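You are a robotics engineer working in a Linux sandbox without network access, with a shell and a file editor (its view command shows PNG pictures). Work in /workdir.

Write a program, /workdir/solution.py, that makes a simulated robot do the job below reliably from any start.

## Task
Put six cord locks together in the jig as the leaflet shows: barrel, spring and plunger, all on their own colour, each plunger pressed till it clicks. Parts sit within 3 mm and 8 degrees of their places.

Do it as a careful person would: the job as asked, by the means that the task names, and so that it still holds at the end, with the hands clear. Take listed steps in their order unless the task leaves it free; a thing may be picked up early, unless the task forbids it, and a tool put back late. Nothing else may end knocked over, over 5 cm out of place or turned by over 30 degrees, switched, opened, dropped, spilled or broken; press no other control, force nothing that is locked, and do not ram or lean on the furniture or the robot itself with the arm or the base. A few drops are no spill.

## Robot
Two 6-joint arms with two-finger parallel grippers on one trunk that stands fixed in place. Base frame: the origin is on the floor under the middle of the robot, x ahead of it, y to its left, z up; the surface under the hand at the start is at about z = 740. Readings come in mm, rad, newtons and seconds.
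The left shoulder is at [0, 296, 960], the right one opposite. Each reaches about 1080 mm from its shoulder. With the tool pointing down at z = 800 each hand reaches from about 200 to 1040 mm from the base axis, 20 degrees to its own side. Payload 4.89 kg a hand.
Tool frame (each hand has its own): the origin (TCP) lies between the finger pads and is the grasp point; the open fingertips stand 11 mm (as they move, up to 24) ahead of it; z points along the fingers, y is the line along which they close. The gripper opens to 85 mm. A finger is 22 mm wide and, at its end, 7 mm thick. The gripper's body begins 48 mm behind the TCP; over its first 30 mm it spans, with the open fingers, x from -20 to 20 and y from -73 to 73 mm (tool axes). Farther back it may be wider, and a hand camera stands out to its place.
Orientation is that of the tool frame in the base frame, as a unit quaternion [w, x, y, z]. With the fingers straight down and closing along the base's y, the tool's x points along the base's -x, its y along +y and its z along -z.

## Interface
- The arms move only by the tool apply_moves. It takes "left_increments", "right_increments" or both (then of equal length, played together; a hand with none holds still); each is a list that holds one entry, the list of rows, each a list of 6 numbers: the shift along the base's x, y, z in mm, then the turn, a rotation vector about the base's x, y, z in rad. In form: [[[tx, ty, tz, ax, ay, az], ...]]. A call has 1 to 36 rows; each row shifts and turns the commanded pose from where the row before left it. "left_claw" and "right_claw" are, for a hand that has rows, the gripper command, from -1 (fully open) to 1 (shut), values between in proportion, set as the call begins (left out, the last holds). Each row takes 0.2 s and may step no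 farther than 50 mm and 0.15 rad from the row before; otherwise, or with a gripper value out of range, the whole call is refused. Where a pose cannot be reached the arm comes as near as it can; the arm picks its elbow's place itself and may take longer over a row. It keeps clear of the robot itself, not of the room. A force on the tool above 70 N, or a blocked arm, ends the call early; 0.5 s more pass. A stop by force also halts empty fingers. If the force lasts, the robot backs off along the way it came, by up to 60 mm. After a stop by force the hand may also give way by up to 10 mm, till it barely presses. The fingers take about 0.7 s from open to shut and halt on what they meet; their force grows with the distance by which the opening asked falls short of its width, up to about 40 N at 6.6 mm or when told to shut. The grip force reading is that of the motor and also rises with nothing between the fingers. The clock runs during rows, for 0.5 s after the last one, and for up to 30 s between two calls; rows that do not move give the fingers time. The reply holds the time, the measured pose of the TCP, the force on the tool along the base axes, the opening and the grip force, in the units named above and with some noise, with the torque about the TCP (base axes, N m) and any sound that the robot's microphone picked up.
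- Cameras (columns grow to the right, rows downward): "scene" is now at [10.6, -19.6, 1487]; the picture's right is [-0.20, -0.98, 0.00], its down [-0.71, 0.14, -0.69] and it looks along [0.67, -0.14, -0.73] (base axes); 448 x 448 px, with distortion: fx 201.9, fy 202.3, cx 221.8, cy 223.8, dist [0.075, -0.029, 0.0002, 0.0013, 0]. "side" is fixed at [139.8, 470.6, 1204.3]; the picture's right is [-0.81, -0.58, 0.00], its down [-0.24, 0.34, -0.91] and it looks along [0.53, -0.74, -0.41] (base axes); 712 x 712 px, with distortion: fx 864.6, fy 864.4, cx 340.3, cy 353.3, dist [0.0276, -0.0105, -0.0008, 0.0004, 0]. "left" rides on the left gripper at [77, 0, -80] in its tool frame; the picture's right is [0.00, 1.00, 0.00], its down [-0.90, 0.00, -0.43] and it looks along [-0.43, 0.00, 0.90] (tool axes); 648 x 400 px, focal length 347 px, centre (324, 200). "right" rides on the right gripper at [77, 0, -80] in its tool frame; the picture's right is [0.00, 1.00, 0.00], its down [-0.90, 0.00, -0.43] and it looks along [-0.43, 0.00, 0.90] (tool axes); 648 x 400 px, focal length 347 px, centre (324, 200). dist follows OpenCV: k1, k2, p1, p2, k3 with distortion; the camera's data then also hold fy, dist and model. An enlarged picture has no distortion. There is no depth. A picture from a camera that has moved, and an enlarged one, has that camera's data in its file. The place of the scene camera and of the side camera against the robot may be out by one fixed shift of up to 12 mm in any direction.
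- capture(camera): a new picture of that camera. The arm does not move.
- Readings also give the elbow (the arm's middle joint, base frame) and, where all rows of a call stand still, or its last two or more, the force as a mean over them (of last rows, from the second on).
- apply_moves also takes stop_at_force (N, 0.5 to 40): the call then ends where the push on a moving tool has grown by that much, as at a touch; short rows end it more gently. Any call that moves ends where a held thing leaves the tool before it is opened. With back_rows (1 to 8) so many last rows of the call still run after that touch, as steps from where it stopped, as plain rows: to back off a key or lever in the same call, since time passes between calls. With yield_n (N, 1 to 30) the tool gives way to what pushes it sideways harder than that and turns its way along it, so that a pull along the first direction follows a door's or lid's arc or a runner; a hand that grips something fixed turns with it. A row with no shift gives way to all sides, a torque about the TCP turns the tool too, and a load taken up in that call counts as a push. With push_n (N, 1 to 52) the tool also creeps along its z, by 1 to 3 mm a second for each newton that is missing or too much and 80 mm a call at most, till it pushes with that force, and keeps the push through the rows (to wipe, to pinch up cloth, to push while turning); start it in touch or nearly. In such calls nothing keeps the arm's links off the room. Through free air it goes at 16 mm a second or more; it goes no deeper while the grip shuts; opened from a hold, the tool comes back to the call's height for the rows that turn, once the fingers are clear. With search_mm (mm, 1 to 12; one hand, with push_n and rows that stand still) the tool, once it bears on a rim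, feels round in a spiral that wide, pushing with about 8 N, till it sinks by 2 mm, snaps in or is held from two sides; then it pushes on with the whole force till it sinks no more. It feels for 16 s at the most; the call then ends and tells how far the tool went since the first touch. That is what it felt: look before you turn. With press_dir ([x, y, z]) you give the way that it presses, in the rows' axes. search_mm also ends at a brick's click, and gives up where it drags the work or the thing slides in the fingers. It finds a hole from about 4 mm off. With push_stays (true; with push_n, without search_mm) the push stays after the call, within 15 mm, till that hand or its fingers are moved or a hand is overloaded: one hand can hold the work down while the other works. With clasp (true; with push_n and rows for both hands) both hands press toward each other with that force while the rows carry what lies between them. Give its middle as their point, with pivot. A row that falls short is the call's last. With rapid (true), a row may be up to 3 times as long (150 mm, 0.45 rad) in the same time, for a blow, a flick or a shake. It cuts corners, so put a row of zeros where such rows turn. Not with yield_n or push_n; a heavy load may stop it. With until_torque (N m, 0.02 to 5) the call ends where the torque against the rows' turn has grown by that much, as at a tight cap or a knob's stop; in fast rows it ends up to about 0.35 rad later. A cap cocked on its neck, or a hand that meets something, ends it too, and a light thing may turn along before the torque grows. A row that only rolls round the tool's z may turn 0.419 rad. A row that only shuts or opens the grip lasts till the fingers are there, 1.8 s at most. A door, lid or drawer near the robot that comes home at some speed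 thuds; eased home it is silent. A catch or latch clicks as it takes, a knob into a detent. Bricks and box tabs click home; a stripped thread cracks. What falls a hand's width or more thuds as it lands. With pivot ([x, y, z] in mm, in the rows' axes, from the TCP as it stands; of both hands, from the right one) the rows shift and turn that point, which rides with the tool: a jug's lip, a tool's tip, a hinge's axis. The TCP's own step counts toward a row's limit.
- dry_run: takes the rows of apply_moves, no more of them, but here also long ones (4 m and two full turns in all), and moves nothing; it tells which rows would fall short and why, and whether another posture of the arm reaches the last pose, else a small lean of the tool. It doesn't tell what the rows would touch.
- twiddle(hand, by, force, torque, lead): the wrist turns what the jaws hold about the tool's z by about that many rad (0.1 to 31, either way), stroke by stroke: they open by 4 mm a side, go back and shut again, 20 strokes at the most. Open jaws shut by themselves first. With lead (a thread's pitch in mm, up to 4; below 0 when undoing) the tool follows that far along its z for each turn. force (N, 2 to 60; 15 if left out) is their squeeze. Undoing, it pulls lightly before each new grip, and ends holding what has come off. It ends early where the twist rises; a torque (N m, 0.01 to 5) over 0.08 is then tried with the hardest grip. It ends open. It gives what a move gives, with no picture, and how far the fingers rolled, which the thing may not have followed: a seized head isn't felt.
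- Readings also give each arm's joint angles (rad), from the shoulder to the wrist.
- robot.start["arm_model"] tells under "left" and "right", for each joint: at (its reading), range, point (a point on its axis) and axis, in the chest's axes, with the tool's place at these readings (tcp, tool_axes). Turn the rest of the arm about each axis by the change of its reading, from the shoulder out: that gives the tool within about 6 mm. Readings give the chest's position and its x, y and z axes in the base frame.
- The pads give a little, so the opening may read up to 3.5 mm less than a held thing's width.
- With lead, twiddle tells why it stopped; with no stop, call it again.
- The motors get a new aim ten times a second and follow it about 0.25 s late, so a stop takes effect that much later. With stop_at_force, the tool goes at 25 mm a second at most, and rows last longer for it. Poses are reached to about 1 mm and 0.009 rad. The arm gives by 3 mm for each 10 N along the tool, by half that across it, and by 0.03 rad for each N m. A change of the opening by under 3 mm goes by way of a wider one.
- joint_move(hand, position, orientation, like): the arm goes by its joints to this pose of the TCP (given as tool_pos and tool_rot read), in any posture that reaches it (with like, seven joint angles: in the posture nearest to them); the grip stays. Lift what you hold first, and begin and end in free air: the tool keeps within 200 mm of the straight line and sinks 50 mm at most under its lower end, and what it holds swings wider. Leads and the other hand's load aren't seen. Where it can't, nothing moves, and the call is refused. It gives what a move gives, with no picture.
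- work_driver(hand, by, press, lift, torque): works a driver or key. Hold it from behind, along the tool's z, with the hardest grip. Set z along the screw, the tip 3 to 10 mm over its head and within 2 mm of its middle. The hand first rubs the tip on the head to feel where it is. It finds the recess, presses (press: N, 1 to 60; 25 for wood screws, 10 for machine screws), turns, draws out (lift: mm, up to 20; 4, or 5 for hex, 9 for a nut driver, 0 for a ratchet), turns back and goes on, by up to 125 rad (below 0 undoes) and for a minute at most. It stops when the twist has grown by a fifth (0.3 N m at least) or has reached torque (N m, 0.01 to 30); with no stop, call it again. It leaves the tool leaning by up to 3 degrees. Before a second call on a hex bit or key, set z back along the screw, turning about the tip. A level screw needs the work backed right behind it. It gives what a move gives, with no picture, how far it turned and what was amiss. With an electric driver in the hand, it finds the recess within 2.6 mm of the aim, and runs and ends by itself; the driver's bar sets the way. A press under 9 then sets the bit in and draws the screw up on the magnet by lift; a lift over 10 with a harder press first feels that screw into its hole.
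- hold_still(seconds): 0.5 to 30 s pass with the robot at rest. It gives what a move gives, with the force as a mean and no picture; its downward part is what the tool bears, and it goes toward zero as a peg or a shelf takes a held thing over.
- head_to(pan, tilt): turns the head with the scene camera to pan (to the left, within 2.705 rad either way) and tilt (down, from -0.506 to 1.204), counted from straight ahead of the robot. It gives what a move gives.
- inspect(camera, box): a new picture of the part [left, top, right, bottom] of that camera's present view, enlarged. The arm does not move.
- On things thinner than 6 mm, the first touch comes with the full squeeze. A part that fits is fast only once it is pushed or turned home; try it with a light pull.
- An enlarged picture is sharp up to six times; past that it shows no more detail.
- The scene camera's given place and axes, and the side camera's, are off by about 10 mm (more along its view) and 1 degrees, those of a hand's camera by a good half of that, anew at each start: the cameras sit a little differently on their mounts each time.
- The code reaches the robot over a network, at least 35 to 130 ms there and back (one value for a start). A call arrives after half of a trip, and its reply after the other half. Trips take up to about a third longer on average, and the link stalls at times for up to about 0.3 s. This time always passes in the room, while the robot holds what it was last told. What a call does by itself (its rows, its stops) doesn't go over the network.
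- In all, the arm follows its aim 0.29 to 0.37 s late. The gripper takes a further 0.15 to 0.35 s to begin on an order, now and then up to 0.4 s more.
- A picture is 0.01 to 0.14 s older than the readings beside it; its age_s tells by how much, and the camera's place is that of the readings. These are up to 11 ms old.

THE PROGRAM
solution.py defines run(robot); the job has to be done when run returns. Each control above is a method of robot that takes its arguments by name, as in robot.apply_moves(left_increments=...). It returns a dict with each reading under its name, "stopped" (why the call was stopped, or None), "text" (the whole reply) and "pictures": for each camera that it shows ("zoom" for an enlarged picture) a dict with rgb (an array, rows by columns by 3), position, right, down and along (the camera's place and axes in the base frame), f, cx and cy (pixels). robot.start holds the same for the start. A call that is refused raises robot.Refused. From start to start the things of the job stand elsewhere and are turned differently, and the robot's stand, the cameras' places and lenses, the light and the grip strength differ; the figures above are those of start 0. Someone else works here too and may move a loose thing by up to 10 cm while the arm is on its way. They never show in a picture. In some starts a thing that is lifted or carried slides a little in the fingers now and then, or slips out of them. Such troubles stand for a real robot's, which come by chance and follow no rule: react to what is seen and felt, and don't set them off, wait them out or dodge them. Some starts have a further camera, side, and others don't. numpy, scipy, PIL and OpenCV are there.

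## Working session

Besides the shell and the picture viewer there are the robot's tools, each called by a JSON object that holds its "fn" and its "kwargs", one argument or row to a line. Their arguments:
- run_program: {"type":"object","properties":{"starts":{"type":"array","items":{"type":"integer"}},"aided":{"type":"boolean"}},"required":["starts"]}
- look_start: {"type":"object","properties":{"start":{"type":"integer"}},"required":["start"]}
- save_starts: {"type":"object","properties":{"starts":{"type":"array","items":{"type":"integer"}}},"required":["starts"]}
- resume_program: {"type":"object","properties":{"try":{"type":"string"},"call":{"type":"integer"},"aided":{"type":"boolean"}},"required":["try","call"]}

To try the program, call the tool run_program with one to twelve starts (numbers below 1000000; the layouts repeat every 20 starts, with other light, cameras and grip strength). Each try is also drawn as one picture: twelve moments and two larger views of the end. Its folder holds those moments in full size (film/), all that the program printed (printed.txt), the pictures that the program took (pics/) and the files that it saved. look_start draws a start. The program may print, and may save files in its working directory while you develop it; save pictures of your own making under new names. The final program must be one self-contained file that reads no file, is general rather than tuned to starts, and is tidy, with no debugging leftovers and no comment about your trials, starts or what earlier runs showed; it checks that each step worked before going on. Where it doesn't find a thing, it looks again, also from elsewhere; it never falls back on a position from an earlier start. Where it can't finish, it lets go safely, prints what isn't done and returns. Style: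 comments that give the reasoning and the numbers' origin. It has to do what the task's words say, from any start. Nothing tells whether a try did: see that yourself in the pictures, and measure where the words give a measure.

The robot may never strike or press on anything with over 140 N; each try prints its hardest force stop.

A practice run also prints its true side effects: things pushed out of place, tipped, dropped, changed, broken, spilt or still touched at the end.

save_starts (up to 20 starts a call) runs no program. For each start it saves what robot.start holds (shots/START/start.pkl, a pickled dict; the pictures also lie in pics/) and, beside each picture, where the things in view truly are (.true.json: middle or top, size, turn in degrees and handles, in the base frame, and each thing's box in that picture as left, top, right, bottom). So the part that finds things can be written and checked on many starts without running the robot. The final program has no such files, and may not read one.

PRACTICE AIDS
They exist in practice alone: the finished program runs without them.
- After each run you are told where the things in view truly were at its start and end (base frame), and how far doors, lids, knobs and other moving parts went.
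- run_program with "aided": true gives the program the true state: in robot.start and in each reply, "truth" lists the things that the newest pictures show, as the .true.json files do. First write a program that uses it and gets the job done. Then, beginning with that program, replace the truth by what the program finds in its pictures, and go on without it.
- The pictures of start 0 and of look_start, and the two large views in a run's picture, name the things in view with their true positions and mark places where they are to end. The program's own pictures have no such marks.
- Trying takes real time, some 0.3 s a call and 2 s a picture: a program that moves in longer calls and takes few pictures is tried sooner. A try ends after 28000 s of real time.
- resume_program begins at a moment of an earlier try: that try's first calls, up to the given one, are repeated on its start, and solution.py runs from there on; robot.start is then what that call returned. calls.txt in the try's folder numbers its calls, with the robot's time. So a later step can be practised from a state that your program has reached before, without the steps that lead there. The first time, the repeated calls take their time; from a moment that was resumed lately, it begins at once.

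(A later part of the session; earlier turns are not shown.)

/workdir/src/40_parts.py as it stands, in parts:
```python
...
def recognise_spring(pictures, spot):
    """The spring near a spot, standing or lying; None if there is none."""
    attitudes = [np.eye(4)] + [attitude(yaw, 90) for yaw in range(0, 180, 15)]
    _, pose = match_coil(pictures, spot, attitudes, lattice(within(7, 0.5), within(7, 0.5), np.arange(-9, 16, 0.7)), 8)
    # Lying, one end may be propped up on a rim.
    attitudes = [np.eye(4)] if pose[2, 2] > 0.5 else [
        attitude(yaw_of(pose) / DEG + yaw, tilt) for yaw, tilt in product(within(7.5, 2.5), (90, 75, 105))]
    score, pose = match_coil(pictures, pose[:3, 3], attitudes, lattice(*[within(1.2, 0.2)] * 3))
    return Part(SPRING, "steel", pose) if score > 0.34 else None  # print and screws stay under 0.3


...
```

```bash
cd /workdir; cat src/50_bench.py src/60_plan.py
```

```text
# ------------------------------------------------------------------------------- the map of the bench

CELL = 2.0
MAP_X, MAP_Y = (-380, 236), (-540, 500)  # the hand's range round the jig, in the jig's frame
CLUTTER_TOP = 15.0  # no tray's rim is higher
BLOCK = (34, 66, 14)  # half sizes and height of the wooden block with six holes
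TABS = (14, 93, 6)  # the same for the tabs and screws that hold the jig down


def block_pattern(x, y):
    """The wooden block is told from the table only by its holes: d 10, at pitches of 34 and 44."""
    hole = np.hypot(abs(x) - 17, y - 44 * np.clip(np.round(y / 44), -1, 1)) < 5
    return np.where((abs(x) < 30) & (abs(y) < 60), ~hole, np.nan)


def tints(picture):
    red, green, blue = picture.channels()
    return np.log(np.dstack([red / green, blue / green]))


def mean_view(pictures, images, points):
    """The mean of what the pictures' images show at a 2-D array of points; NaN if none sees it."""
    seen = np.array([picture.sample(image, points) for picture, image in zip(pictures, images)])
    count = np.isfinite(seen).sum(0)
    return np.where(count > 0, np.nansum(seen, 0) / np.maximum(count, 1), np.nan).astype(np.float32)


def distance_map(mask):
    """The distance from each cell to a mask, in mm; below zero inside it."""
    return CELL * np.where(mask, 0.5 - distance_transform_edt(mask), distance_transform_edt(~mask) - 0.5)


def opened(mask, diameter):
    """A mask of cells without the bits that are narrower than `diameter` mm."""
    return cv2.morphologyEx(mask.astype(np.uint8), cv2.MORPH_OPEN, disc(diameter / CELL)) > 0


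class Bench:
    """Where the parts are, and what else the hand has to keep clear of."""

    def __init__(self, jig, overviews):
        self.jig, self.height, self.overviews = jig, jig[2, 3], overviews
        self.loose, self.seated = [], []
        beside = to_world(jig, rectangle_edges((70, 110), 4, 0)[0])[None]
        self.wood = np.nanmedian(mean_view(overviews, map(tints, overviews), beside)[0], 0)
        self.map_table([])

    def add(self, part):
        """Note a loose part, if one was found. It replaces whatever was thought to be in its place."""
        if part is not None:
            self.loose = [other for other in self.loose if other.gap(part) > -2] + [part]
        return part is not None

    def grid(self, z):
        return level_grid(self.jig, MAP_X, MAP_Y, z, CELL)

    def read(self, field, points):
        cells = (to_local(self.jig, points)[..., :2] - (MAP_X[0], MAP_Y[0])) / CELL
        return map_coordinates(field, np.moveaxis(cells, -1, 0), order=1, mode="nearest")

    def wood_share(self, pictures, z):
        """For each cell at a height, the share of the views that see bare wood through it."""
        images = []
        for picture in pictures:
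            redder, bluer = abs(tints(picture) - self.wood).transpose(2, 0, 1)
            images.append((bluer < 0.17) & ((redder < 0.12) | (picture.rgb[..., 0] > 245)))  # red clips in sunlight
        return mean_view(pictures, images, self.grid(z))

    def map_table(self, pictures):
        """Find the table top. Where it ends, behind the jig or to its right, something tall may stand."""
        wood = ~opened(~opened(self.wood_share(self.overviews + pictures, 0) > 0.2, 10), 32)  # parts leave no bays
        x, y = np.arange(*MAP_X, CELL), np.arange(*MAP_Y, CELL)
        far = np.max(np.where(wood, x[:, None], -np.inf), 0)
        # The leaflet stands askew by up to 35 mm; wood that ends much nearer only ends at a tray.
        far = np.clip(far, np.median(far[abs(y) < 150]) - 35, x[-2])
        right = np.median(y[wood.argmax(1)][abs(x) < 100])
        low = (x[:, None] <= far) & (y >= right)
        self.table = low & np.maximum.accumulate(wood, 0)
        self.tall = distance_map(~low)
        # The leaflet leans back by 68 mm for each 100 of height; bottles and boxes stand beyond 215.
        self.taller = distance_map((x[:, None] > np.clip(215, far, far + 60)) | (y < right))

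    def leeway(self, points):
        """How near some points come to the wall, the leaflet or what stands beside it."""
        height = np.clip((points[:, 2] - self.height) / 100, 0, 1)
        return np.min((1 - height) * self.read(self.tall, points) + height * self.read(self.taller, points))

    def map_clutter(self, pictures):
        """Find the trays' rims, the block and whatever else is neither wood nor a known part."""
        for picture, part in product(pictures, self.loose + self.seated):
            picture.hide(to_world(part.pose, part.shape.points), 2)
        self.boxes = [(self.jig, (*JIG_HALF, JIG_TOP)), (self.jig, TABS)]
        wood = self.wood_share(pictures, 10)
        self.bare = distance_map(~(wood >= 0.3) | ~self.table)
        other = (wood < 0.3) & self.table & (self.box_distance(self.grid(0)) > 5)
        self.clutter = distance_map(opened(other, 6) & (self.bare > -16))  # farther in lies a tray's floor
        shades = [np.log(picture.channels()[0]) for picture in pictures]
        shades = [shade - cv2.GaussianBlur(shade, (0, 0), 10) for shade in shades]
        score, block = match_pattern(lambda points: 100 * mean_view(pictures, shades, points), block_pattern,
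                                     shifted(self.jig, BLOCK[2] * UP), 260, np.arange(-90, 90, 3) * DEG, CELL)
        if score > 0.6:
            self.boxes.append((shifted(block, -BLOCK[2] * UP), BLOCK))

    def spots(self, pictures, colour):
        """Places where all views show something of a colour, the likeliest first."""
        images = [likeness(picture, colour, 1.2) for picture in pictures]
        blur, least = (2.5, 0.15) if colour == "steel" else (5, 0.4)
        votes = np.max([cv2.GaussianBlur(np.nan_to_num(mean_view(pictures, images, self.grid(z))), (0, 0), blur / CELL)
                        for z in (8, 16, 24)], 0)
        grid = self.grid(12)
        x, y, _ = abs(to_local(self.jig, grid)).transpose(2, 0, 1)
        votes[(x < 12) & (y < JIG_HALF[1])] *= 0.4  # the labels and their print get many votes too
        peaks = (votes > least) & (votes == cv2.dilate(votes, disc(20 / CELL))) & self.table & (self.tall > 5)
        return grid[peaks][np.argsort(-votes[peaks])]

    def box_distance(self, points):
        distances = []
        for pose, (half_x, half_y, top) in self.boxes:
            x, y, z = np.moveaxis(to_local(pose, points), -1, 0)
            distances.append(slab_distance(slab_distance(abs(x) - half_x, abs(y) - half_y), z - top))
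        return np.min(distances, 0)

    def room(self, points, but=None):
        """How near some points come to the jig, the clutter or any part but one."""
        distances = [self.box_distance(points),
                     slab_distance(self.read(self.clutter, points), points[:, 2] - self.height - CLUTTER_TOP)]
        lowest = points[points[:, 2].argmin()]
        distances += [part.distance(points) for part in self.loose + self.seated
                      if part is not but and np.linalg.norm(part.middle - lowest) < 200]
        return np.min(distances)
# ----------------------------------------------------------------------------- paths, views and grasps

HEADROOM = 62.0  # over the table; a finished lock, the highest thing on it, measures 57
CARRY = HEADROOM + 26  # a held barrel hangs 21 mm below the fingertips


@dataclass
class Grasp:
    part: Part
    hold: np.ndarray  # the tool's pose in the part's frame
    width: float
    opening: float
    goal: np.ndarray  # the pose that the part is to be brought to


@cache
def holds_on(shape):
    """All ways to hold a part: the tool's poses in its frame, the widths gripped, and costs."""
    contact = np.arange(shape.slabs[-1][2], shape.top, 0.5)[:, None] * UP  # a plunger is held by its head
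    holds, widths, costs = [], [], []
    for lean, depth, aside in product((0, 15, -15, 25, -25, 35, -35, 45, -45, 135, -135),
                                      np.arange(shape.grip % 3 - 3, 2 * shape.top + 9, 1.5), np.arange(-12, 13, 1.5)):
        tips = tool_pose((aside, 0, shape.top - depth), 0, (0, lean * DEG))
        x, _, z = to_local(tips, contact).T
        firm = 0.5 * np.clip(np.minimum(11 - abs(x), -z) / 4, 0, 1).sum()  # mm of contact well inside the pads
        if firm > 1.5 and z.min() > -36:
            for turn in range(0, 360, 15 if shape is SPRING else 90):
                width = shape.length if turn % 180 else shape.width
                holds.append(flat_pose(0, 0, 0, turn * DEG) @ shifted(tips, -tip_depth(width) * tips[:3, 2]))
                widths.append(width)
                # Flat sides turn a part true to the fingers, so they are better than round ends.
                costs.append(max(6 - firm, 0) / 3 + abs(depth - shape.grip) / 15 + abs(aside) / 12
                             + 0.8 * (width > shape.width))
    return np.array(holds), np.array(widths), np.array(costs)


@cache
def viewpoints():
    """Poses that show the origin from 14 to 50 degrees off the vertical, their rays, and costs."""
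    leans = [(0, 0)] + [size * DEG * np.array([np.cos(way), np.sin(way)])
                        for size in (15, 30, 45) for way in np.arange(8) * np.pi / 4]
    tools = np.array([viewing_pose(tool_pose((0, 0, 0), yaw, lean), np.zeros(3), distance, across) for
                      yaw, lean, distance, across in product(np.arange(8) * np.pi / 4, leans, (215, 280), (-170, 0, 170))])
    eyes = (tools @ CAMERA)[:, :3, 3]
    slant = np.arccos(unit(eyes)[:, 2])
    costs = abs(slant - 28 * DEG) + (np.linalg.norm(eyes, axis=1) - 215) / 60
    usable = abs(slant - 32 * DEG) < 18 * DEG
    return tools[usable], unit(eyes)[usable], costs[usable]


def tip_height(tools, widths):
    """The height of the lowest corner of the open fingertips, for many tool poses."""
    x, y, z, height = tools[:, 2].T
    return height + tip_depth(20) * z - 11 * abs(x) - (widths / 2 + 14) * abs(y)


class Planner:
    """Chooses poses and paths that the arm reaches without touching anything."""

    def __init__(self, hand, bench):
        self.hand, self.bench = hand, bench

    def fits(self, tool, opening):
        """Whether the arm reaches a pose with hand and links clear of the wall and the leaflet."""
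        solution = self.hand.linkage.solve(tool)
        if solution is None:
            return False
        bodies = [(np.linspace(a, b, 6), radius + 10) for a, b, radius in solution[1]]
        bodies.append((to_world(tool, hand_points(round(opening))), 5))
        return all(self.bench.leeway(points) > margin for points, margin in bodies)

    def height(self, tool, opening):
        return to_world(tool, hand_points(round(opening)))[:, 2].min() - self.bench.height

    def above(self, tool, opening):
        """A pose raised to where a held part passes over everything."""
        return shifted(tool, max(CARRY - self.height(tool, opening), 0) * UP)

    def passable(self, start, end, opening):
        return all(self.fits(pose, opening) and self.height(pose, opening) > HEADROOM
                   for pose in self.hand.linkage.path(start, end)[::-1])

    def home(self, tool):
        """The upright pose over the jig with a tool's yaw; the hand can turn freely there."""
        return tool_pose(to_world(self.bench.jig, (-20, 0, CARRY + 30)), yaw_and_lean(tool)[0])

    def reaches(self, tool, opening):
        return (self.fits(tool, opening) and self.fits(self.home(tool), opening)
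                and self.passable(self.home(tool), self.above(tool, opening), opening))

    def route(self, goal):
        """Paths to a pose that the arm reaches: straight if that is clear, else by way of the jig."""
        start, direct = self.hand.pose, self.passable(self.hand.pose, goal, self.hand.opening)
        stops = [start, goal] if direct else [start, self.home(start), self.home(goal), goal]
        return [self.hand.linkage.path(a, b) for a, b in zip(stops, stops[1:])]

    def effort(self, tools):
        """A cost for leaning the tool and, much less, for turning it from where it is."""
        return 3 * np.arccos(np.clip(-tools[..., 2, 2], -1, 1)) - 0.1 * tools[..., :3, 0] @ self.hand.pose[:3, 0]

    def viewpoint(self, point, earlier):
        """A pose that shows a point obliquely and, if the arm can, 35 degrees away from earlier views."""
        tools, rays, costs = viewpoints()
        for picture in earlier:
            apart = np.arccos(np.clip(rays @ unit(picture.eye - point), -1, 1))
            costs = costs + np.interp(apart, np.array([15, 20, 35]) * DEG, (1e3, 3, 0))
        costs = costs + self.effort(tools)
        for k in np.argsort(costs)[:np.sum(costs < 100)]:
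            tool = shifted(tools[k], point)
            if self.height(tool, OPEN) > HEADROOM + 5 and self.reaches(tool, OPEN):
                return tool
        return None

    def room(self, tool, width, opening, part):
        """How near the hand comes to anything but a part while it opens or shuts on it."""
        points = to_world(tool, np.vstack([hand_points(round(width)), hand_points(round(opening))]))
        return self.bench.room(points[points[:, 2] < self.bench.height + HEADROOM + 10], part)

    def grasp(self, part, goals, may_lean):
        """The best grasp that brings a part to one of some poses, or None."""
        holds, widths, costs = holds_on(part.shape)
        usable = np.full(len(holds), may_lean) | (holds[:, 2, 2] < -0.999)
        for end in (part, part.at(goals[0])):
            tools = end.pose @ holds
            usable &= (-tools[:, 2, 2] > np.cos(62 * DEG)) & (abs(tools[:, 2, 1]) < 0.12)
            usable &= tip_height(tools, widths) > end.foot + 0.8
            usable &= (tools @ CAMERA)[:, 2, 3] > self.bench.height + 36  # its housing reaches 25 mm lower
        costs = costs + self.effort(part.pose @ holds)
        best, least, hopeless = None, np.inf, set()
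        for k in np.flatnonzero(usable)[np.argsort(costs[usable])]:
            if costs[k] >= least:
                break
            tool, width, attitude = part.pose @ holds[k], widths[k], holds[k, :3, :3].round(3).tobytes()
            if attitude in hopeless:
                continue
            cost, play = min((costs[k] + (14 - play) / 20 + np.interp(self.room(tool, width, width + play, part),
                                                                      (1.1, 1.2, 4), (1e3, 1.4, 0)), play) for play in (14, 7))
            if cost < min(least, 100):
                ends = sorted(goals, key=lambda goal: -(goal @ holds[k])[:3, 0] @ tool[:3, 0])
                goal = next((goal for goal in ends if self.room(goal @ holds[k], width, width + 7, part) > 0.5
                             and self.reaches(goal @ holds[k], width + 7)), None) if self.reaches(tool, width + play) else None
                if goal is None:
                    hopeless.add(attitude)
                else:
                    best, least = Grasp(part, holds[k], width, width + play, goal), cost
        return best

    def free_place(self):
        """A point on a bare stretch of the table near the jig, where the upright hand can work."""
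        bench = self.bench
        points = bench.grid(0)[::5, ::5].reshape(-1, 3)
        free = np.min([bench.read(bench.bare, points), bench.box_distance(points)]
                      + [other.distance(points + 5 * UP) for other in bench.loose], 0)
        score = np.minimum(free, 45) - np.linalg.norm(points - bench.jig[:3, 3], axis=1) / 30
        for point in points[np.argsort(-score)[:300]]:
            if all(self.reaches(tool_pose(point + 40 * UP, yaw * DEG), 45) for yaw in (-90, 0, 90)):
                return point
        raise Stuck("there is no free place on the table")

    def resting_poses(self, part, tilt):
        """Poses, at all yaws, in which a part rests at a tilt on a free place."""
        # Turned over about its own x, an upside-down part comes to lie on its flat side.
        axis = unit(np.cross(UP, part.pose[:3, 2])) if 1e-4 < part.tilt < 170 * DEG else part.pose[:3, 0]
        turned = pose_of(turn=(tilt - part.tilt) * axis) @ shifted(part.pose, -part.middle)
        middle = self.free_place() - part.at(turned).foot * UP
        return [flat_pose(*middle, yaw * DEG) @ turned for yaw in range(0, 360, 30)]

    def ferry(self, part):
        """A grasp that stands a part on a free place or, failing that, lays it there; or None."""
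        tilts = (0,) if part.tilt < 30 * DEG else (0, 180, 90) if part.shape is SPRING else (0, 90)
        return next(filter(None, (self.grasp(part, self.resting_poses(part, tilt * DEG), True) for tilt in tilts)), None)

    def overhead(self, point):
        """A pose that shows a point from straight above, or None."""
        turns = [flat_pose(0, 0, 0, yaw) @ tool_pose((0, 0, 0), 0, (0, 17.3 * DEG))  # 17.3: the ray's own slant
                 for yaw in (yaw_and_lean(self.hand.pose)[0], 0, 90 * DEG, -90 * DEG)]
        tools = [viewing_pose(turned, point, 165) for turned in turns]
        return next((tool for tool in tools if self.reaches(tool, self.hand.opening)), None)
```

```bash
cd /workdir; cat src/70_job.py; cat tools/rec.py; cat tools/build.sh
```

```text
# ------------------------------------------------------------------------------------------- the job

class Missed(Exception):
    """A step did not work; the parts may no longer be where they were seen."""


@dataclass(eq=False)
class Lock:
    colour: str
    pocket: np.ndarray
    has: int = 0  # how many of its parts are in

    def part(self, shape):
        """A part as it sits in this lock."""
        return Part(shape, "steel" if shape is SPRING else self.colour, shifted(self.pocket, shape.seated * UP))

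    def lacks(self):
        return [self.part(shape) for shape in STEPS[self.has:]]


def read_labels(picture, jig):
    """The six locks to be made, each of the colour of the label beside its pocket."""
    locks = []
    for y in POCKET_COLUMNS:
        points = level_grid(jig, (-5, 5), (y - 20, y + 20), JIG_TOP, 1)
        scale = picture.scale(jig[:3, 3])
        colour = max(COLOURS, key=lambda colour: np.nanmean(picture.sample(likeness(picture, colour, scale), points)))
        locks += [Lock(colour, jig @ flat_pose(x, y, 0, 90 * DEG)) for x in POCKET_ROWS]
    if {lock.colour for lock in locks} != set(COLOURS):
        raise Stuck("the jig's labels could not be read")
    return locks


class Job:
    def __init__(self, hand):
        self.hand = hand
        self.held = None  # the part in the fingers, in the tool's frame
        jig, picture = calibrate(hand, spot_jig(hand.robot))
        self.locks = read_labels(picture, jig)
        overviews = []
        for yaw in (-90, 0):
            hand.move(tool_pose(to_world(jig, 330 * UP), yaw * DEG), rest=2)
            overviews.append(hand.picture())
        self.bench = Bench(jig, overviews)
        self.planner = Planner(hand, self.bench)

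    def record(self, lock, count):
        lock.has = count
        self.bench.seated = [lock.part(shape) for lock in self.locks for shape in STEPS[:lock.has]]

    # ---- moving

    def rise(self):
        goal = self.planner.above(self.hand.pose, self.hand.opening)
        if goal[2, 3] - self.hand.pose[2, 3] > 5 and not self.hand.move(goal):
            raise Missed("the hand was stopped as it rose: " + self.hand.reply["stopped"])

    def travel(self, goal):
        if not self.hand.follow(*self.planner.route(goal), rest=2):
            raise Missed("the hand was stopped on its way: " + self.hand.reply["stopped"])

    def lower(self, position, force=4, step=5):
        """Go to a position below, ready to stop at a touch. Gives how far above it the hand ends."""
        self.hand.feel(position - self.hand.pose[:3, 3], force, step)
        return self.hand.pose[2, 3] - position[2]

    def hover(self, position, tolerance):
        if self.lower(position) > 5:
            raise Missed("something is in the hand's way")
        self.hand.settle(position, tolerance)

    # ---- looking

    def close_up(self, point, span):
        """An enlarged picture in which the parts that are already in their places don't count."""
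        picture = self.hand.picture(point, span)
        for part in self.bench.seated:
            if part.shape is not SPRING:
                picture.hide(to_world(part.pose, part.shape.points), 1)
        return picture

    def examine(self, spot, colour):
        """The part of a colour at a spot, from two close views; None if there is none."""
        pictures = []
        for _ in range(2):
            tool = self.planner.viewpoint(spot, pictures)
            if tool is None:
                return None
            self.travel(tool)
            pictures.append(self.close_up(spot, 85))
        part = recognise_spring(pictures, spot) if colour == "steel" else recognise_plastic(pictures, colour, spot)
        if part is None or not -3 < part.foot - self.bench.height < 20:
            return None
        # The table's height is known better than a part's; all other floors are at least 4 mm higher.
        gap = part.foot - self.bench.height
        return part.at(shifted(part.pose, -gap * UP)) if gap < 2 else part

    def missing(self):
        """The names of the parts that are still needed and have not been found."""
        needed = Counter(str(part) for lock in self.locks for part in lock.lacks())
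        return list((needed - Counter(map(str, self.bench.loose))).elements())

    def survey(self, shift, yaw):
        """Overlapping pictures of the whole bench, from 250 mm above it."""
        pictures = []
        for lane, y in enumerate((-225, -70, 90, 255)):
            for x in (-175, -55, 65)[::-1 if lane % 2 else 1]:
                tools = (tool_pose(to_world(self.bench.jig, np.add(shift, (x * inward, y * inward, 170))), yaw)
                         for inward in (1, 0.9, 0.8, 0.7))
                tool = next((tool for tool in tools if self.planner.reaches(tool, OPEN)), None)
                if tool is not None:
                    self.travel(tool)
                    pictures.append(self.hand.picture())
        for picture, part in product(pictures, self.bench.seated):
            picture.hide(to_world(part.pose, part.shape.points), 2)
        return pictures

    def take_stock(self):
        """Find the loose parts. While some are missing, look again from other places."""
        bench = self.bench
        self.hand.set_opening(OPEN)
        for shift, yaw in (((0, 0, 0), 0), ((-50, 60, 0), 0), ((-20, 20, 0), 90 * DEG)):
            pictures = self.survey(shift, yaw)
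            bench.map_table(pictures)
            for colour in COLOURS + ("steel",):
                for spot in bench.spots(pictures, colour)[:20]:
                    known = any(part.colour == colour and part.distance(spot) < 3 for part in bench.loose)
                    if not known and any(name.startswith(colour) for name in self.missing()):
                        bench.add(self.examine(spot, colour))
            bench.map_clutter(pictures)
            if not self.missing():
                break

    def check(self, lock):
        """Look into a lock from above, and note which of its parts are really there."""
        barrel = lock.part(BARREL)
        tool = self.planner.overhead(barrel.middle + BARREL.top * UP)
        if tool is None:
            raise Stuck("the arm can't bring its camera over the jig")
        self.travel(tool)
        picture = self.hand.picture(barrel.middle + BARREL.top * UP, 50)
        if not confirm(barrel, picture, 1.5):
            self.record(lock, 0)
        elif lock.has == 2 and not confirm(lock.part(SPRING), picture, 1.8):
            self.record(lock, 1)

    # ---- handling

    def pick(self, grasp):
        """Close the fingers on a part."""
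        hand, part = self.hand, grasp.part
        self.bench.loose.remove(part)
        hand.set_opening(grasp.opening)
        self.travel(self.planner.above(part.pose @ grasp.hold, grasp.opening))
        part = confirm(part, self.close_up(part.middle, 75), 2.5)
        if part is None:
            raise Missed(f"the {grasp.part} is no longer where it was")
        tool = part.pose @ grasp.hold
        top = to_world(part.pose, part.shape.points)[:, 2].max() - self.bench.height
        self.hover(tool[:3, 3] + (top + 5 - self.planner.height(tool, grasp.opening)) * UP, 0.9)
        if self.lower(tool[:3, 3], step=2) > 3:
            raise Missed(f"the fingers met something beside the {part}")
        hand.settle(tool[:3, 3], 0.9)
        hand.set_opening(0)
        self.held = part.at(np.linalg.inv(hand.pose) @ part.pose)
        self.held.pose[:3, :3], self.held.pose[1, 3] = grasp.hold[:3, :3].T, 0  # the fingers centre it and turn it true
        self.check_grip(grasp)

    def check_grip(self, grasp):
        if not -3.5 < self.hand.opening - grasp.width < 2:  # the pads give by up to 3.5 mm
            self.held = None
            raise Missed(f"the {grasp.part} is not in the fingers")

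    def carry(self, grasp):
        """Bring the held part over its goal. Gives the position of the tool at the goal."""
        tool = grasp.goal @ np.linalg.inv(self.held.pose)
        self.rise()
        self.travel(self.planner.above(tool, grasp.width))
        self.check_grip(grasp)
        return tool[:3, 3]

    def let_go(self):
        self.held = None
        self.hand.set_opening(self.hand.opening + 7)
        self.rise()

    def set_down(self, grasp):
        """Put the held part on the table, by feel, and see how it has come to rest."""
        position = self.carry(grasp)
        self.lower(position + 7 * UP)
        self.lower(position - 7 * UP, force=2.5, step=1)
        part = self.held.at(self.hand.pose @ self.held.pose)
        self.let_go()
        self.hand.set_opening(OPEN)
        if not self.bench.add(self.examine(part.middle, part.colour)):
            raise Missed(f"the {part} is not where it was put down")

    def put_back(self):
        """Put the held part on a free place, the way up that it hangs."""
        hand, opening = self.hand, self.hand.opening
        part, hold = self.held.at(hand.pose @ self.held.pose), np.linalg.inv(self.held.pose)
        goals = [goal for goal in self.planner.resting_poses(part, part.tilt) if self.planner.reaches(goal @ hold, opening + 7)]
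        if not goals:
            raise Stuck(f"the {part} can't be put back")
        goal = max(goals, key=lambda goal: self.planner.room(goal @ hold, opening, opening + 7, None).clip(max=5)
                   - self.planner.effort(goal @ hold))
        self.set_down(Grasp(part, hold, opening, opening + 7, goal))

    def insert(self, shape, home):
        """Bring the held part from just over its seat into it. Tells whether it got there."""
        hand = self.hand
        if shape is SPRING:
            # The fingers don't fit into the barrel: they stop over its rim, and the spring drops.
            home = np.r_[home[:2], self.bench.height + RIM + 1.5 + tip_depth(shape.width)]
            if self.lower(home, step=1) > 2:
                return False
            hand.settle(home, 0.45)
            return True
        # The arm gives by 3 mm for each 10 N, so the aim lies beyond the seat. A plunger clicks at 5 N.
        hand.heard = ""
        for force in (10, 20):
            short = self.lower(home - 9 * UP, force, step=1) - 9
            if "snap" in hand.heard if shape is PLUNGER else short < 2.5:
                return True
        return False

    def fit(self, grasp, lock):
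        """Put a part into its place in a lock."""
        hand, shape = self.hand, grasp.part.shape
        self.pick(grasp)
        before = hand.picture(to_world(hand.pose, self.held.middle), 60)
        home = self.carry(grasp)
        edge = JIG_TOP if shape is BARREL else RIM
        over = home + (self.bench.height + edge + 5 - grasp.part.at(grasp.goal).foot) * UP
        self.hover(over, 0.6)
        if slide(self.held, before, hand.picture(to_world(hand.pose, self.held.middle), 60)) > 1.9:
            print(f"The {grasp.part} has slid in the fingers and is taken afresh.")
            return self.put_back()
        if not self.insert(shape, home):
            raise Missed(f"the {grasp.part} does not go into its place")
        self.check_grip(grasp)
        self.let_go()
        step = lock.has + 1
        self.record(lock, step)
        self.check(lock)
        if lock.has < step:
            raise Missed(f"the {grasp.part} is not in its place")

    # ---- the order of work

    def advance(self, locks):
        """Put the next part into one of some locks, or move a part so that this becomes possible."""
        bench = self.bench
        nearest = sorted(bench.loose, key=lambda part: np.linalg.norm(part.middle - bench.jig[:3, 3]))
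        wanted, hindering = [], []
        for lock in locks:
            place = lock.lacks()[0]
            inside = [part for part in nearest if part.gap(place) < 2]
            parts = [part for part in nearest if str(part) == str(place)]
            wanted, hindering = wanted + parts, hindering + inside
            if place.shape is SPRING:
                goals = [shifted(place.pose, (RIM - place.shape.seated) * UP) @ attitude(yaw, 0) for yaw in range(0, 360, 15)]
            else:
                goals = [place.pose @ attitude(yaw, 0) for yaw in (0, 180)]
            for part in parts if not inside else ():
                grasp = part.tilt < 10 * DEG and self.planner.grasp(part, goals, may_lean=False)
                if grasp:
                    self.fit(grasp, lock)
                    return True
        hindering += wanted
        hindering += [part for part in nearest if any(part.gap(other) < 40 for other in hindering)]
        for part in dict.fromkeys(hindering):
            grasp = self.planner.ferry(part)
            if grasp:
                self.pick(grasp)
                self.set_down(grasp)
                return True
        return False

    def recover(self):
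        """After a mishap: empty the hand, then see what is in the locks and what lies about."""
        if self.held is not None and self.hand.opening > 4:
            self.put_back()
        self.let_go()
        for lock in self.locks:
            if 0 < lock.has < len(STEPS):
                self.check(lock)
        self.take_stock()

    def work(self):
        """All barrels, then all springs, then all plungers, as the leaflet has it."""
        self.take_stock()
        locks, upset, looked_afresh = self.locks, False, False
        for _ in range(70):  # 18 parts, each moved up to three times, and some mishaps
            locks = [lock for lock in locks if lock.lacks()]
            if not locks:
                break
            due = [lock for lock in locks if lock.has == min(lock.has for lock in locks)]
            try:
                if upset:
                    self.recover()
                    upset = False
                elif self.advance(due):
                    looked_afresh = False
                elif not looked_afresh:
                    self.bench.loose, upset, looked_afresh = [], True, True
                else:
                    locks = [lock for lock in locks if lock not in due]
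            except Missed as mishap:
                print(f"Looking again, as {mishap}.")
                upset = True
        for lock in self.locks:
            if not lock.lacks():
                self.check(lock)

    def withdraw(self):
        """Leave the hand empty and well above the bench."""
        if self.held is not None:
            self.lower(np.r_[self.hand.pose[:2, 3], self.bench.height], force=3, step=2)
        self.let_go()
        self.travel(tool_pose(to_world(self.bench.jig, (-60, 0, 250)), 0))


def park_left(robot):
    """Put the left hand beside its shoulder, out of the right arm's way."""
    shift = np.array([350, 520, 1100]) - robot.start["left_tool_pos"]
    rows = int(np.linalg.norm(shift) / 35) + 1
    robot.apply_moves(left_increments=[[[*(shift / rows).tolist(), 0, 0, 0]] * rows])


def run(robot):
    try:
        park_left(robot)
        job = Job(Hand(robot))
    except (Stuck, robot.Refused) as reason:
        print(f"Nothing is done: {reason}.")
        return
    for task in (job.work, job.withdraw):
        try:
            task()
        except (Stuck, Missed, robot.Refused) as reason:
            print(f"Stopped: {reason}.")
    lacking = [f"the {part.shape.name} of a {lock.colour} lock" for lock in job.locks for part in lock.lacks()]
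    print("Not done: " + ", ".join(lacking) + "." if lacking else "All six cord locks are put together.")
import pickle as _pickle, traceback as _traceback, builtins as _b, time as _time
_out = None
_rec = None
def _fmt(v):
    if isinstance(v, (float, np.floating)): return '%.2f' % v
    if isinstance(v, np.ndarray): return '[' + ' '.join('%.1f' % x for x in v.ravel()) + ']'
    if isinstance(v, Part): return '%s %s t%.0f y%.1f' % (v, _fmt(v.middle), v.tilt / DEG, yaw_of(v.pose) / DEG)
    return str(v)
def log(*values):
    _out.write('%d ' % len(_rec.log) + ' '.join(map(_fmt, values)) + '\n'); _out.flush()
def print(*values):
    log('PRINT', *values); _b.print(len(_rec.log), *values)
class Recorder:
    def __init__(s, robot):
        s._r = robot; s.start = robot.start; s.Refused = robot.Refused; s.log = [('start', {}, s._pack(robot.start))]; s.calls = 0
    def _pack(s, r):
        r = dict(r)
        if r.get('pictures'):
            r['pictures'] = {k: dict(p, rgb=cv2.imencode('.png', p['rgb'], [cv2.IMWRITE_PNG_COMPRESSION, 1])[1]) for k, p in r['pictures'].items()}
        return r
    def __getattr__(s, name):
        def call(**kw):
            try: r = getattr(s._r, name)(**kw)
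            except s.Refused as e:
                s.log.append((name, kw, {'refused': str(e)})); raise
            s.log.append((name, kw, s._pack(r)))
            if r.get('stopped') and 'as was asked' not in r['stopped']: log('STOP', r['stopped'][:150])
            if r.get('heard') and r['heard'] != 'snap': log('HEARD', r['heard'])
            return r
        return call
_score = [0]
def _wrap(owner, name, after=None, before=None):
    d = globals() if owner is None else None
    f = d[name] if d else getattr(owner, name)
    def g(*a, **k):
        if before: before(*a, **k)
        r = f(*a, **k)
        if after: after(r, *a, **k)
        return r
    if d: d[name] = g
    else: setattr(owner, name, g)
def _keep(r, *a, **k): _score.append(r[0])
def _best():
    s = max(_score); _score[:] = [0]; return float(s)
_states = {}
def _state(job, *a):
    b = job.bench
    _states[len(_rec.log)] = _pickle.dumps(dict(loose=[(p.shape.name, p.colour, p.pose) for p in b.loose], locks=[(l.colour, l.pocket, l.has) for l in job.locks],
        mount=job.hand.mount_error, balance=job.hand.balance, jig=b.jig, boxes=b.boxes, wood=b.wood, table=b.table,
        **{k: getattr(b, k).astype(np.float16) for k in ('tall', 'taller', 'bare', 'clutter')}))
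_wrap(None, 'match_coil', _keep); _wrap(None, 'fit_outline', _keep)
_wrap(None, 'calibrate', lambda r, h, j: log('jig', r[0][:3, 3], yaw_of(r[0]) / DEG, h.mount_error[:3], h.mount_error[3:] / DEG))
_wrap(Job, 'examine', lambda r, s, spot, c: log('examine', c, spot, '->', r, _best()))
_wrap(None, 'confirm', lambda r, p, P, t: log('  confirm', p, '->', r and r.middle - p.middle, _best()))
_wrap(None, 'slide', lambda r, *a: log('  slide', r))
_wrap(Job, 'take_stock', lambda r, s: log('stock', s.missing(), len(s.bench.loose), 'boxes', len(s.bench.boxes)))
_wrap(Job, 'advance', before=_state)
_wrap(Job, 'pick', lambda r, s, g: log('  held', s.held.middle, s.hand.opening), lambda s, g: log('pick', g.part, 'lean', yaw_and_lean(g.part.pose @ g.hold)[1] / DEG, 'hold', g.hold[:3, 3], g.width, g.opening, 'to', g.part.at(g.goal)))
_wrap(Job, 'insert', lambda r, s, shape, home: log('  insert', r, s.hand.pose[:3, 3] - home, s.hand.force, s.hand.opening, s.hand.heard))
_run = run
def run(robot):
    global _rec, _out
    _out = open('dev.txt', 'w')
    _rec = Recorder(robot)
    try: _run(_rec)
    except Exception: print(_traceback.format_exc()[-1500:])
    finally: _pickle.dump(_rec.log, open('log.pkl', 'wb')); _pickle.dump(_states, open('states.pkl', 'wb'))
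#!/bin/bash
cd /workdir
python3 - "$@" <<'P'
import sys,glob
parts=[open(f).read().strip('\n') for f in sorted(glob.glob('src/[0-9]*.py'))]
open('core.py','w').write('\n\n\n'.join(parts)+'\n')
parts+=[open(f).read().strip('\n') for f in sys.argv[1:]]
open('solution.py','w').write('\n\n\n'.join(parts)+'\n')
P
python3 -c "import solution"
```

```bash
cd /workdir; sed -i 's/score > 0.34 else None  # print and screws stay under 0.3/score > 0.37 else None  # a spring gives about 0.5, print or a screw 0.3/' src/40_parts.py; tools/build.sh tools/rec.py
```

```text
(no output)
```

{"fn": "run_program", "kwargs": {
  "starts": [13,8,10,11,2,3],
  "aided": true
}}

```text
start 13: the program ran to its end; ended at 2953 s after 1394 calls; force stops 0; side effects: none; picture: runs/013_start13/film.png
truly, at the start (base frame, mm): lock barrel middle [518.0, 133.0, 758.0], turned 111.0 degrees; barrel spring middle [474.0, 118.0, 750.0], turned -180.0 degrees; lock barrel middle [806.0, -203.0, 758.0], turned 77.0 degrees; barrel spring middle [611.0, -71.0, 750.0], turned 4.0 degrees; lock barrel middle [503.0, 61.0, 758.0], turned -150.0 degrees; barrel spring middle [496.0, -228.0, 750.0], turned 99.0 degrees; lock barrel middle [473.0, 9.0, 758.0], turned 14.0 degrees; barrel spring middle [783.0, -157.0, 750.0], turned 110.0 degrees; lock barrel middle [737.0, -70.0, 758.0], turned -60.0 degrees; barrel spring middle [485.0, -207.0, 745.0], turned 156.0 degrees; lock barrel middle [808.0, -34.0, 758.0], turned 71.0 degrees; barrel spring middle [582.0, -259.0, 750.0], turned 16.0 degrees; oval plunger middle [546.0, -315.0, 754.0], turned -31.0 degrees; oval plunger middle [698.0, -484.0, 758.0], turned 2.0 degrees; oval plunger middle [753.0, -472.0, 758.0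], turned 148.0 degrees; oval plunger middle [774.0, -308.0, 754.0], turned -163.0 degrees
truly, at the end (base frame, mm): lock barrel middle [721.0, -128.0, 764.0], turned 90.0 degrees; barrel spring middle [669.0, -128.0, 758.0], turned -179.0 degrees; lock barrel middle [669.0, -180.0, 764.0], turned 89.0 degrees; barrel spring middle [721.0, -232.0, 758.0], turned 13.0 degrees; lock barrel middle [721.0, -232.0, 764.0], turned -91.0 degrees; barrel spring middle [722.0, -180.0, 758.0], turned 115.0 degrees; lock barrel middle [669.0, -128.0, 764.0], turned 91.0 degrees; barrel spring middle [669.0, -232.0, 758.0], turned 128.0 degrees; lock barrel middle [721.0, -180.0, 764.0], turned -89.0 degrees; barrel spring middle [657.0, -311.0, 745.0], turned -118.0 degrees; lock barrel middle [669.0, -232.0, 764.0], turned 91.0 degrees; barrel spring middle [669.0, -180.0, 758.0], turned 11.0 degrees; oval plunger middle [546.0, -315.0, 754.0], turned -31.0 degrees; oval plunger middle [698.0, -484.0, 758.0], turned 2.0 degrees; oval plunger middle [753.0, -472.0, 758.0], turned 148.0 degrees; oval plunger middle [774.0, -308.0, 754.0], turned -163.0 degrees
1395 Not done: the plunger of a black lock, the plunger of a black lock, the plunger of a blue lock, the plunger of a blue lock, the plunger of a red lock, the spring of a red lock, the plunger of a red lock.

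start 8: the program ran to its end; ended at 1189 s after 644 calls; force stops 0; side effects: none; picture: runs/013_start8/film.png
truly, at the start (base frame, mm): lock barrel middle [577.0, -70.0, 758.0], turned -25.0 degrees; barrel spring middle [426.0, -249.0, 750.0], turned 162.0 degrees; lock barrel middle [494.0, -89.0, 758.0], turned 165.0 degrees; barrel spring middle [760.0, -271.0, 750.0], turned 36.0 degrees; lock barrel middle [457.0, -7.0, 758.0], turned 125.0 degrees; barrel spring middle [756.0, -441.0, 750.0], turned 82.0 degrees; lock barrel middle [422.0, -204.0, 758.0], turned -82.0 degrees; barrel spring middle [752.0, -230.0, 750.0], turned -57.0 degrees; lock barrel middle [647.0, 22.0, 762.0], turned 126.0 degrees; barrel spring middle [737.0, -173.0, 750.0], turned 139.0 degrees; lock barrel middle [647.0, 68.0, 762.0], turned -90.0 degrees; barrel spring middle [571.0, -207.0, 745.0], turned -54.0 degrees; oval plunger middle [561.0, -420.0, 758.0], turned -31.0 degrees; oval plunger middle [709.0, -415.0, 758.0], turned -89.0 degrees; oval plunger middle [511.0, -532.0, 754.0], turned 149.0 degrees; oval plunger middle [439.0, -345.0, 754.0], turned -5.0 degrees
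truly, at the end (base frame, mm): lock barrel middle [619.0, -128.0, 764.0], turned -89.0 degrees; barrel spring middle [671.0, -179.0, 758.0], turned 161.0 degrees; lock barrel middle [619.0, -180.0, 764.0], turned 90.0 degrees; barrel spring middle [619.0, -180.0, 758.0], turned 37.0 degrees; lock barrel middle [671.0, -232.0, 764.0], turned 90.0 degrees; barrel spring middle [619.0, -128.0, 758.0], turned 89.0 degrees; lock barrel middle [671.0, -128.0, 764.0], turned -90.0 degrees; barrel spring middle [670.0, -232.0, 758.0], turned -67.0 degrees; lock barrel middle [671.0, -180.0, 764.0], turned 91.0 degrees; barrel spring middle [619.0, -231.0, 758.0], turned 148.0 degrees; lock barrel middle [619.0, -232.0, 764.0], turned -90.0 degrees; barrel spring middle [571.0, -207.0, 745.0], turned -54.0 degrees; oval plunger middle [561.0, -420.0, 758.0], turned -31.0 degrees; oval plunger middle [671.0, -180.0, 783.0], turned -90.0 degrees; oval plunger middle [671.0, -232.0, 783.0], turned 90.0 degrees; oval plunger middle [619.0, -128.0, 783.0], turned -91.0 degrees
203 Looking again, as the blue barrel is not in the fingers.
645 Not done: the spring of a red lock, the plunger of a red lock.

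start 10: the program ran to its end; ended at 1255 s after 707 calls; force stops 0; side effects: none; picture: runs/013_start10/film.png
truly, at the start (base frame, mm): lock barrel middle [674.0, -281.0, 758.0], turned -6.0 degrees; barrel spring middle [570.0, -358.0, 750.0], turned -147.0 degrees; lock barrel middle [687.0, 95.0, 758.0], turned 81.0 degrees; barrel spring middle [747.0, -139.0, 754.0], turned -158.0 degrees; lock barrel middle [858.0, 74.0, 758.0], turned -77.0 degrees; barrel spring middle [878.0, -268.0, 750.0], turned -62.0 degrees; lock barrel middle [902.0, 120.0, 758.0], turned -90.0 degrees; barrel spring middle [535.0, -342.0, 750.0], turned -23.0 degrees; lock barrel middle [868.0, -173.0, 758.0], turned 33.0 degrees; barrel spring middle [664.0, -132.0, 750.0], turned 19.0 degrees; lock barrel middle [553.0, -112.0, 758.0], turned 59.0 degrees; barrel spring middle [581.0, -576.0, 750.0], turned -38.0 degrees; oval plunger middle [681.0, -223.0, 754.0], turned 168.0 degrees; oval plunger middle [826.0, -318.0, 754.0], turned 125.0 degrees; oval plunger middle [848.0, -387.0, 754.0], turned -20.0 degrees; oval plunger middle [835.0, -272.0, 754.0], turned -33.0 degrees
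truly, at the end (base frame, mm): lock barrel middle [719.0, -178.0, 764.0], turned -90.0 degrees; barrel spring middle [771.0, -230.0, 758.0], turned -139.0 degrees; lock barrel middle [771.0, -230.0, 764.0], turned 90.0 degrees; barrel spring middle [719.0, -282.0, 758.0], turned 175.0 degrees; lock barrel middle [771.0, -282.0, 764.0], turned -90.0 degrees; barrel spring middle [719.0, -230.0, 758.0], turned -61.0 degrees; lock barrel middle [771.0, -178.0, 764.0], turned -89.0 degrees; barrel spring middle [719.0, -178.0, 758.0], turned -30.0 degrees; lock barrel middle [719.0, -230.0, 764.0], turned 89.0 degrees; barrel spring middle [772.0, -282.0, 758.0], turned 2.0 degrees; lock barrel middle [719.0, -282.0, 764.0], turned 90.0 degrees; oval plunger middle [719.0, -178.0, 783.0], turned 90.0 degrees; oval plunger middle [719.0, -230.0, 783.0], turned 91.0 degrees; oval plunger middle [771.0, -282.0, 783.0], turned -90.0 degrees; oval plunger middle [771.0, -178.0, 783.0], turned -90.0 degrees; oval plunger middle [771.0, -230.0, 783.0], turned -90.0 degrees
602 Looking again, as the red plunger is no longer where it was.
708 All six cord locks are put together.

start 11: the program ran to its end; ended at 1137 s after 641 calls; force stops 0; side effects: none; picture: runs/013_start11/film.png
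truly, at the start (base frame, mm): lock barrel middle [225.0, -187.0, 758.0], turned -120.0 degrees; barrel spring middle [407.0, -101.0, 750.0], turned -160.0 degrees; lock barrel middle [226.0, -49.0, 758.0], turned -173.0 degrees; barrel spring middle [531.0, -213.0, 750.0], turned 37.0 degrees; lock barrel middle [458.0, -85.0, 758.0], turned 43.0 degrees; barrel spring middle [475.0, -277.0, 756.0], turned -28.0 degrees; lock barrel middle [579.0, -203.0, 758.0], turned 80.0 degrees; barrel spring middle [270.0, -392.0, 750.0], turned 87.0 degrees; lock barrel middle [569.0, -268.0, 758.0], turned -99.0 degrees; barrel spring middle [416.0, -337.0, 750.0], turned 61.0 degrees; lock barrel middle [366.0, -25.0, 762.0], turned 26.0 degrees; barrel spring middle [311.0, -128.0, 750.0], turned -100.0 degrees; oval plunger middle [552.0, -106.0, 754.0], turned -13.0 degrees; oval plunger middle [592.0, -513.0, 754.0], turned 138.0 degrees; oval plunger middle [569.0, -578.0, 754.0], turned -80.0 degrees; oval plunger middle [336.0, -337.0, 754.0], turned 172.0 degrees
truly, at the end (base frame, mm): lock barrel middle [471.0, -178.0, 764.0], turned -90.0 degrees; barrel spring middle [420.0, -230.0, 758.0], turned -178.0 degrees; lock barrel middle [471.0, -230.0, 764.0], turned -89.0 degrees; barrel spring middle [419.0, -282.0, 758.0], turned 41.0 degrees; lock barrel middle [419.0, -282.0, 764.0], turned 92.0 degrees; barrel spring middle [470.0, -230.0, 758.0], turned -113.0 degrees; lock barrel middle [419.0, -178.0, 764.0], turned 88.0 degrees; barrel spring middle [472.0, -178.0, 758.0], turned 42.0 degrees; lock barrel middle [419.0, -230.0, 764.0], turned -90.0 degrees; barrel spring middle [471.0, -282.0, 758.0], turned 66.0 degrees; lock barrel middle [471.0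, -282.0, 764.0], turned 91.0 degrees; barrel spring middle [419.0, -178.0, 758.0], turned -88.0 degrees; oval plunger middle [419.0, -178.0, 783.0], turned -90.0 degrees; oval plunger middle [471.0, -230.0, 783.0], turned 90.0 degrees; oval plunger middle [471.0, -282.0, 783.0], turned -89.0 degrees; oval plunger middle [471.0, -178.0, 783.0], turned 89.0 degrees
538 Looking again, as the blue plunger is not in the fingers.
642 All six cord locks are put together.

start 2: the program ran to its end; ended at 935 s after 551 calls; force stops 0; side effects: none; picture: runs/013_start2/film.png
truly, at the start (base frame, mm): lock barrel middle [799.0, -39.0, 758.0], turned -105.0 degrees; barrel spring middle [754.0, -339.0, 750.0], turned 45.0 degrees; lock barrel middle [492.0, -92.0, 758.0], turned 168.0 degrees; barrel spring middle [787.0, -127.0, 750.0], turned -40.0 degrees; lock barrel middle [573.0, -108.0, 758.0], turned 177.0 degrees; barrel spring middle [471.0, -190.0, 750.0], turned -100.0 degrees; lock barrel middle [834.0, 82.0, 758.0], turned 70.0 degrees; barrel spring middle [495.0, -395.0, 750.0], turned 115.0 degrees; lock barrel middle [780.0, 69.0, 758.0], turned 31.0 degrees; barrel spring middle [577.0, -324.0, 750.0], turned -27.0 degrees; lock barrel middle [723.0, -11.0, 762.0], turned 156.0 degrees; barrel spring middle [616.0, -138.0, 750.0], turned 133.0 degrees; oval plunger middle [804.0, -223.0, 754.0], turned -165.0 degrees; oval plunger middle [699.0, -340.0, 754.0], turned 93.0 degrees; oval plunger middle [642.0, -334.0, 754.0], turned 170.0 degrees; oval plunger middle [499.0, -334.0, 754.0], turned -43.0 degrees
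truly, at the end (base frame, mm): lock barrel middle [669.0, -178.0, 764.0], turned -90.0 degrees; barrel spring middle [721.0, -282.0, 758.0], turned 64.0 degrees; lock barrel middle [669.0, -230.0, 764.0], turned 90.0 degrees; barrel spring middle [668.0, -230.0, 758.0], turned -64.0 degrees; lock barrel middle [669.0, -283.0, 764.0], turned -91.0 degrees; barrel spring middle [669.0, -178.0, 758.0], turned -123.0 degrees; lock barrel middle [721.0, -178.0, 764.0], turned 90.0 degrees; barrel spring middle [721.0, -178.0, 758.0], turned 126.0 degrees; lock barrel middle [721.0, -230.0, 764.0], turned 91.0 degrees; barrel spring middle [722.0, -230.0, 758.0], turned -46.0 degrees; lock barrel middle [721.0, -282.0, 764.0], turned 90.0 degrees; barrel spring middle [669.0, -283.0, 758.0], turned 132.0 degrees; oval plunger middle [669.0, -178.0, 783.0], turned -90.0 degrees; oval plunger middle [669.0, -230.0, 783.0], turned 90.0 degrees; oval plunger middle [669.0, -283.0, 783.0], turned 89.0 degrees; oval plunger middle [721.0, -178.0, 783.0], turned -91.0 degrees
552 All six cord locks are put together.

start 3: the program ran to its end; ended at 1449 s after 825 calls; force stops 0; side effects: none; picture: runs/013_start3/film.png
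truly, at the start (base frame, mm): lock barrel middle [667.0, 161.0, 758.0], turned -127.0 degrees; barrel spring middle [417.0, -409.0, 750.0], turned 69.0 degrees; lock barrel middle [464.0, 3.0, 758.0], turned -110.0 degrees; barrel spring middle [608.0, -94.0, 750.0], turned -51.0 degrees; lock barrel middle [445.0, -45.0, 758.0], turned -91.0 degrees; barrel spring middle [755.0, -412.0, 750.0], turned 1.0 degrees; lock barrel middle [599.0, 35.0, 762.0], turned -38.0 degrees; barrel spring middle [783.0, -23.0, 750.0], turned 169.0 degrees; lock barrel middle [766.0, -81.0, 758.0], turned 74.0 degrees; barrel spring middle [566.0, -283.0, 750.0], turned -78.0 degrees; lock barrel middle [423.0, -121.0, 758.0], turned -33.0 degrees; barrel spring middle [425.0, -328.0, 750.0], turned 49.0 degrees; oval plunger middle [741.0, -292.0, 754.0], turned 158.0 degrees; oval plunger middle [497.0, -527.0, 754.0], turned 177.0 degrees; oval plunger middle [419.0, -452.0, 754.0], turned -125.0 degrees; oval plunger middle [583.0, -247.0, 754.0], turned 65.0 degrees
truly, at the end (base frame, mm): lock barrel middle [671.0, -128.0, 764.0], turned -89.0 degrees; barrel spring middle [619.0, -128.0, 758.0], turned 117.0 degrees; lock barrel middle [671.0, -180.0, 764.0], turned -90.0 degrees; barrel spring middle [619.0, -232.0, 758.0], turned -43.0 degrees; lock barrel middle [671.0, -232.0, 764.0], turned -90.0 degrees; barrel spring middle [717.0, -105.0, 745.0], turned 106.0 degrees; lock barrel middle [619.0, -128.0, 764.0], turned -90.0 degrees; barrel spring middle [620.0, -180.0, 758.0], turned 177.0 degrees; lock barrel middle [619.0, -180.0, 764.0], turned 90.0 degrees; barrel spring middle [671.0, -231.0, 758.0], turned -79.0 degrees; lock barrel middle [619.0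, -232.0, 764.0], turned -86.0 degrees; barrel spring middle [671.0, -180.0, 758.0], turned 46.0 degrees; oval plunger middle [741.0, -292.0, 754.0], turned 158.0 degrees; oval plunger middle [671.0, -180.0, 783.0], turned 90.0 degrees; oval plunger middle [671.0, -232.0, 783.0], turned -90.0 degrees; oval plunger middle [619.0, -128.0, 783.0], turned 90.0 degrees
361 Looking again, as the steel spring does not go into its place.
448 Looking again, as the steel spring is not where it was put down.
517 Looking again, as the steel spring is not in the fingers.
760 Looking again, as the hand was stopped on its way: stopped in row 10 (right hand): the held thing left the tool; the commanded pose is now the measured one.
826 Not done: the spring of a red lock, the plunger of a red lock.
```

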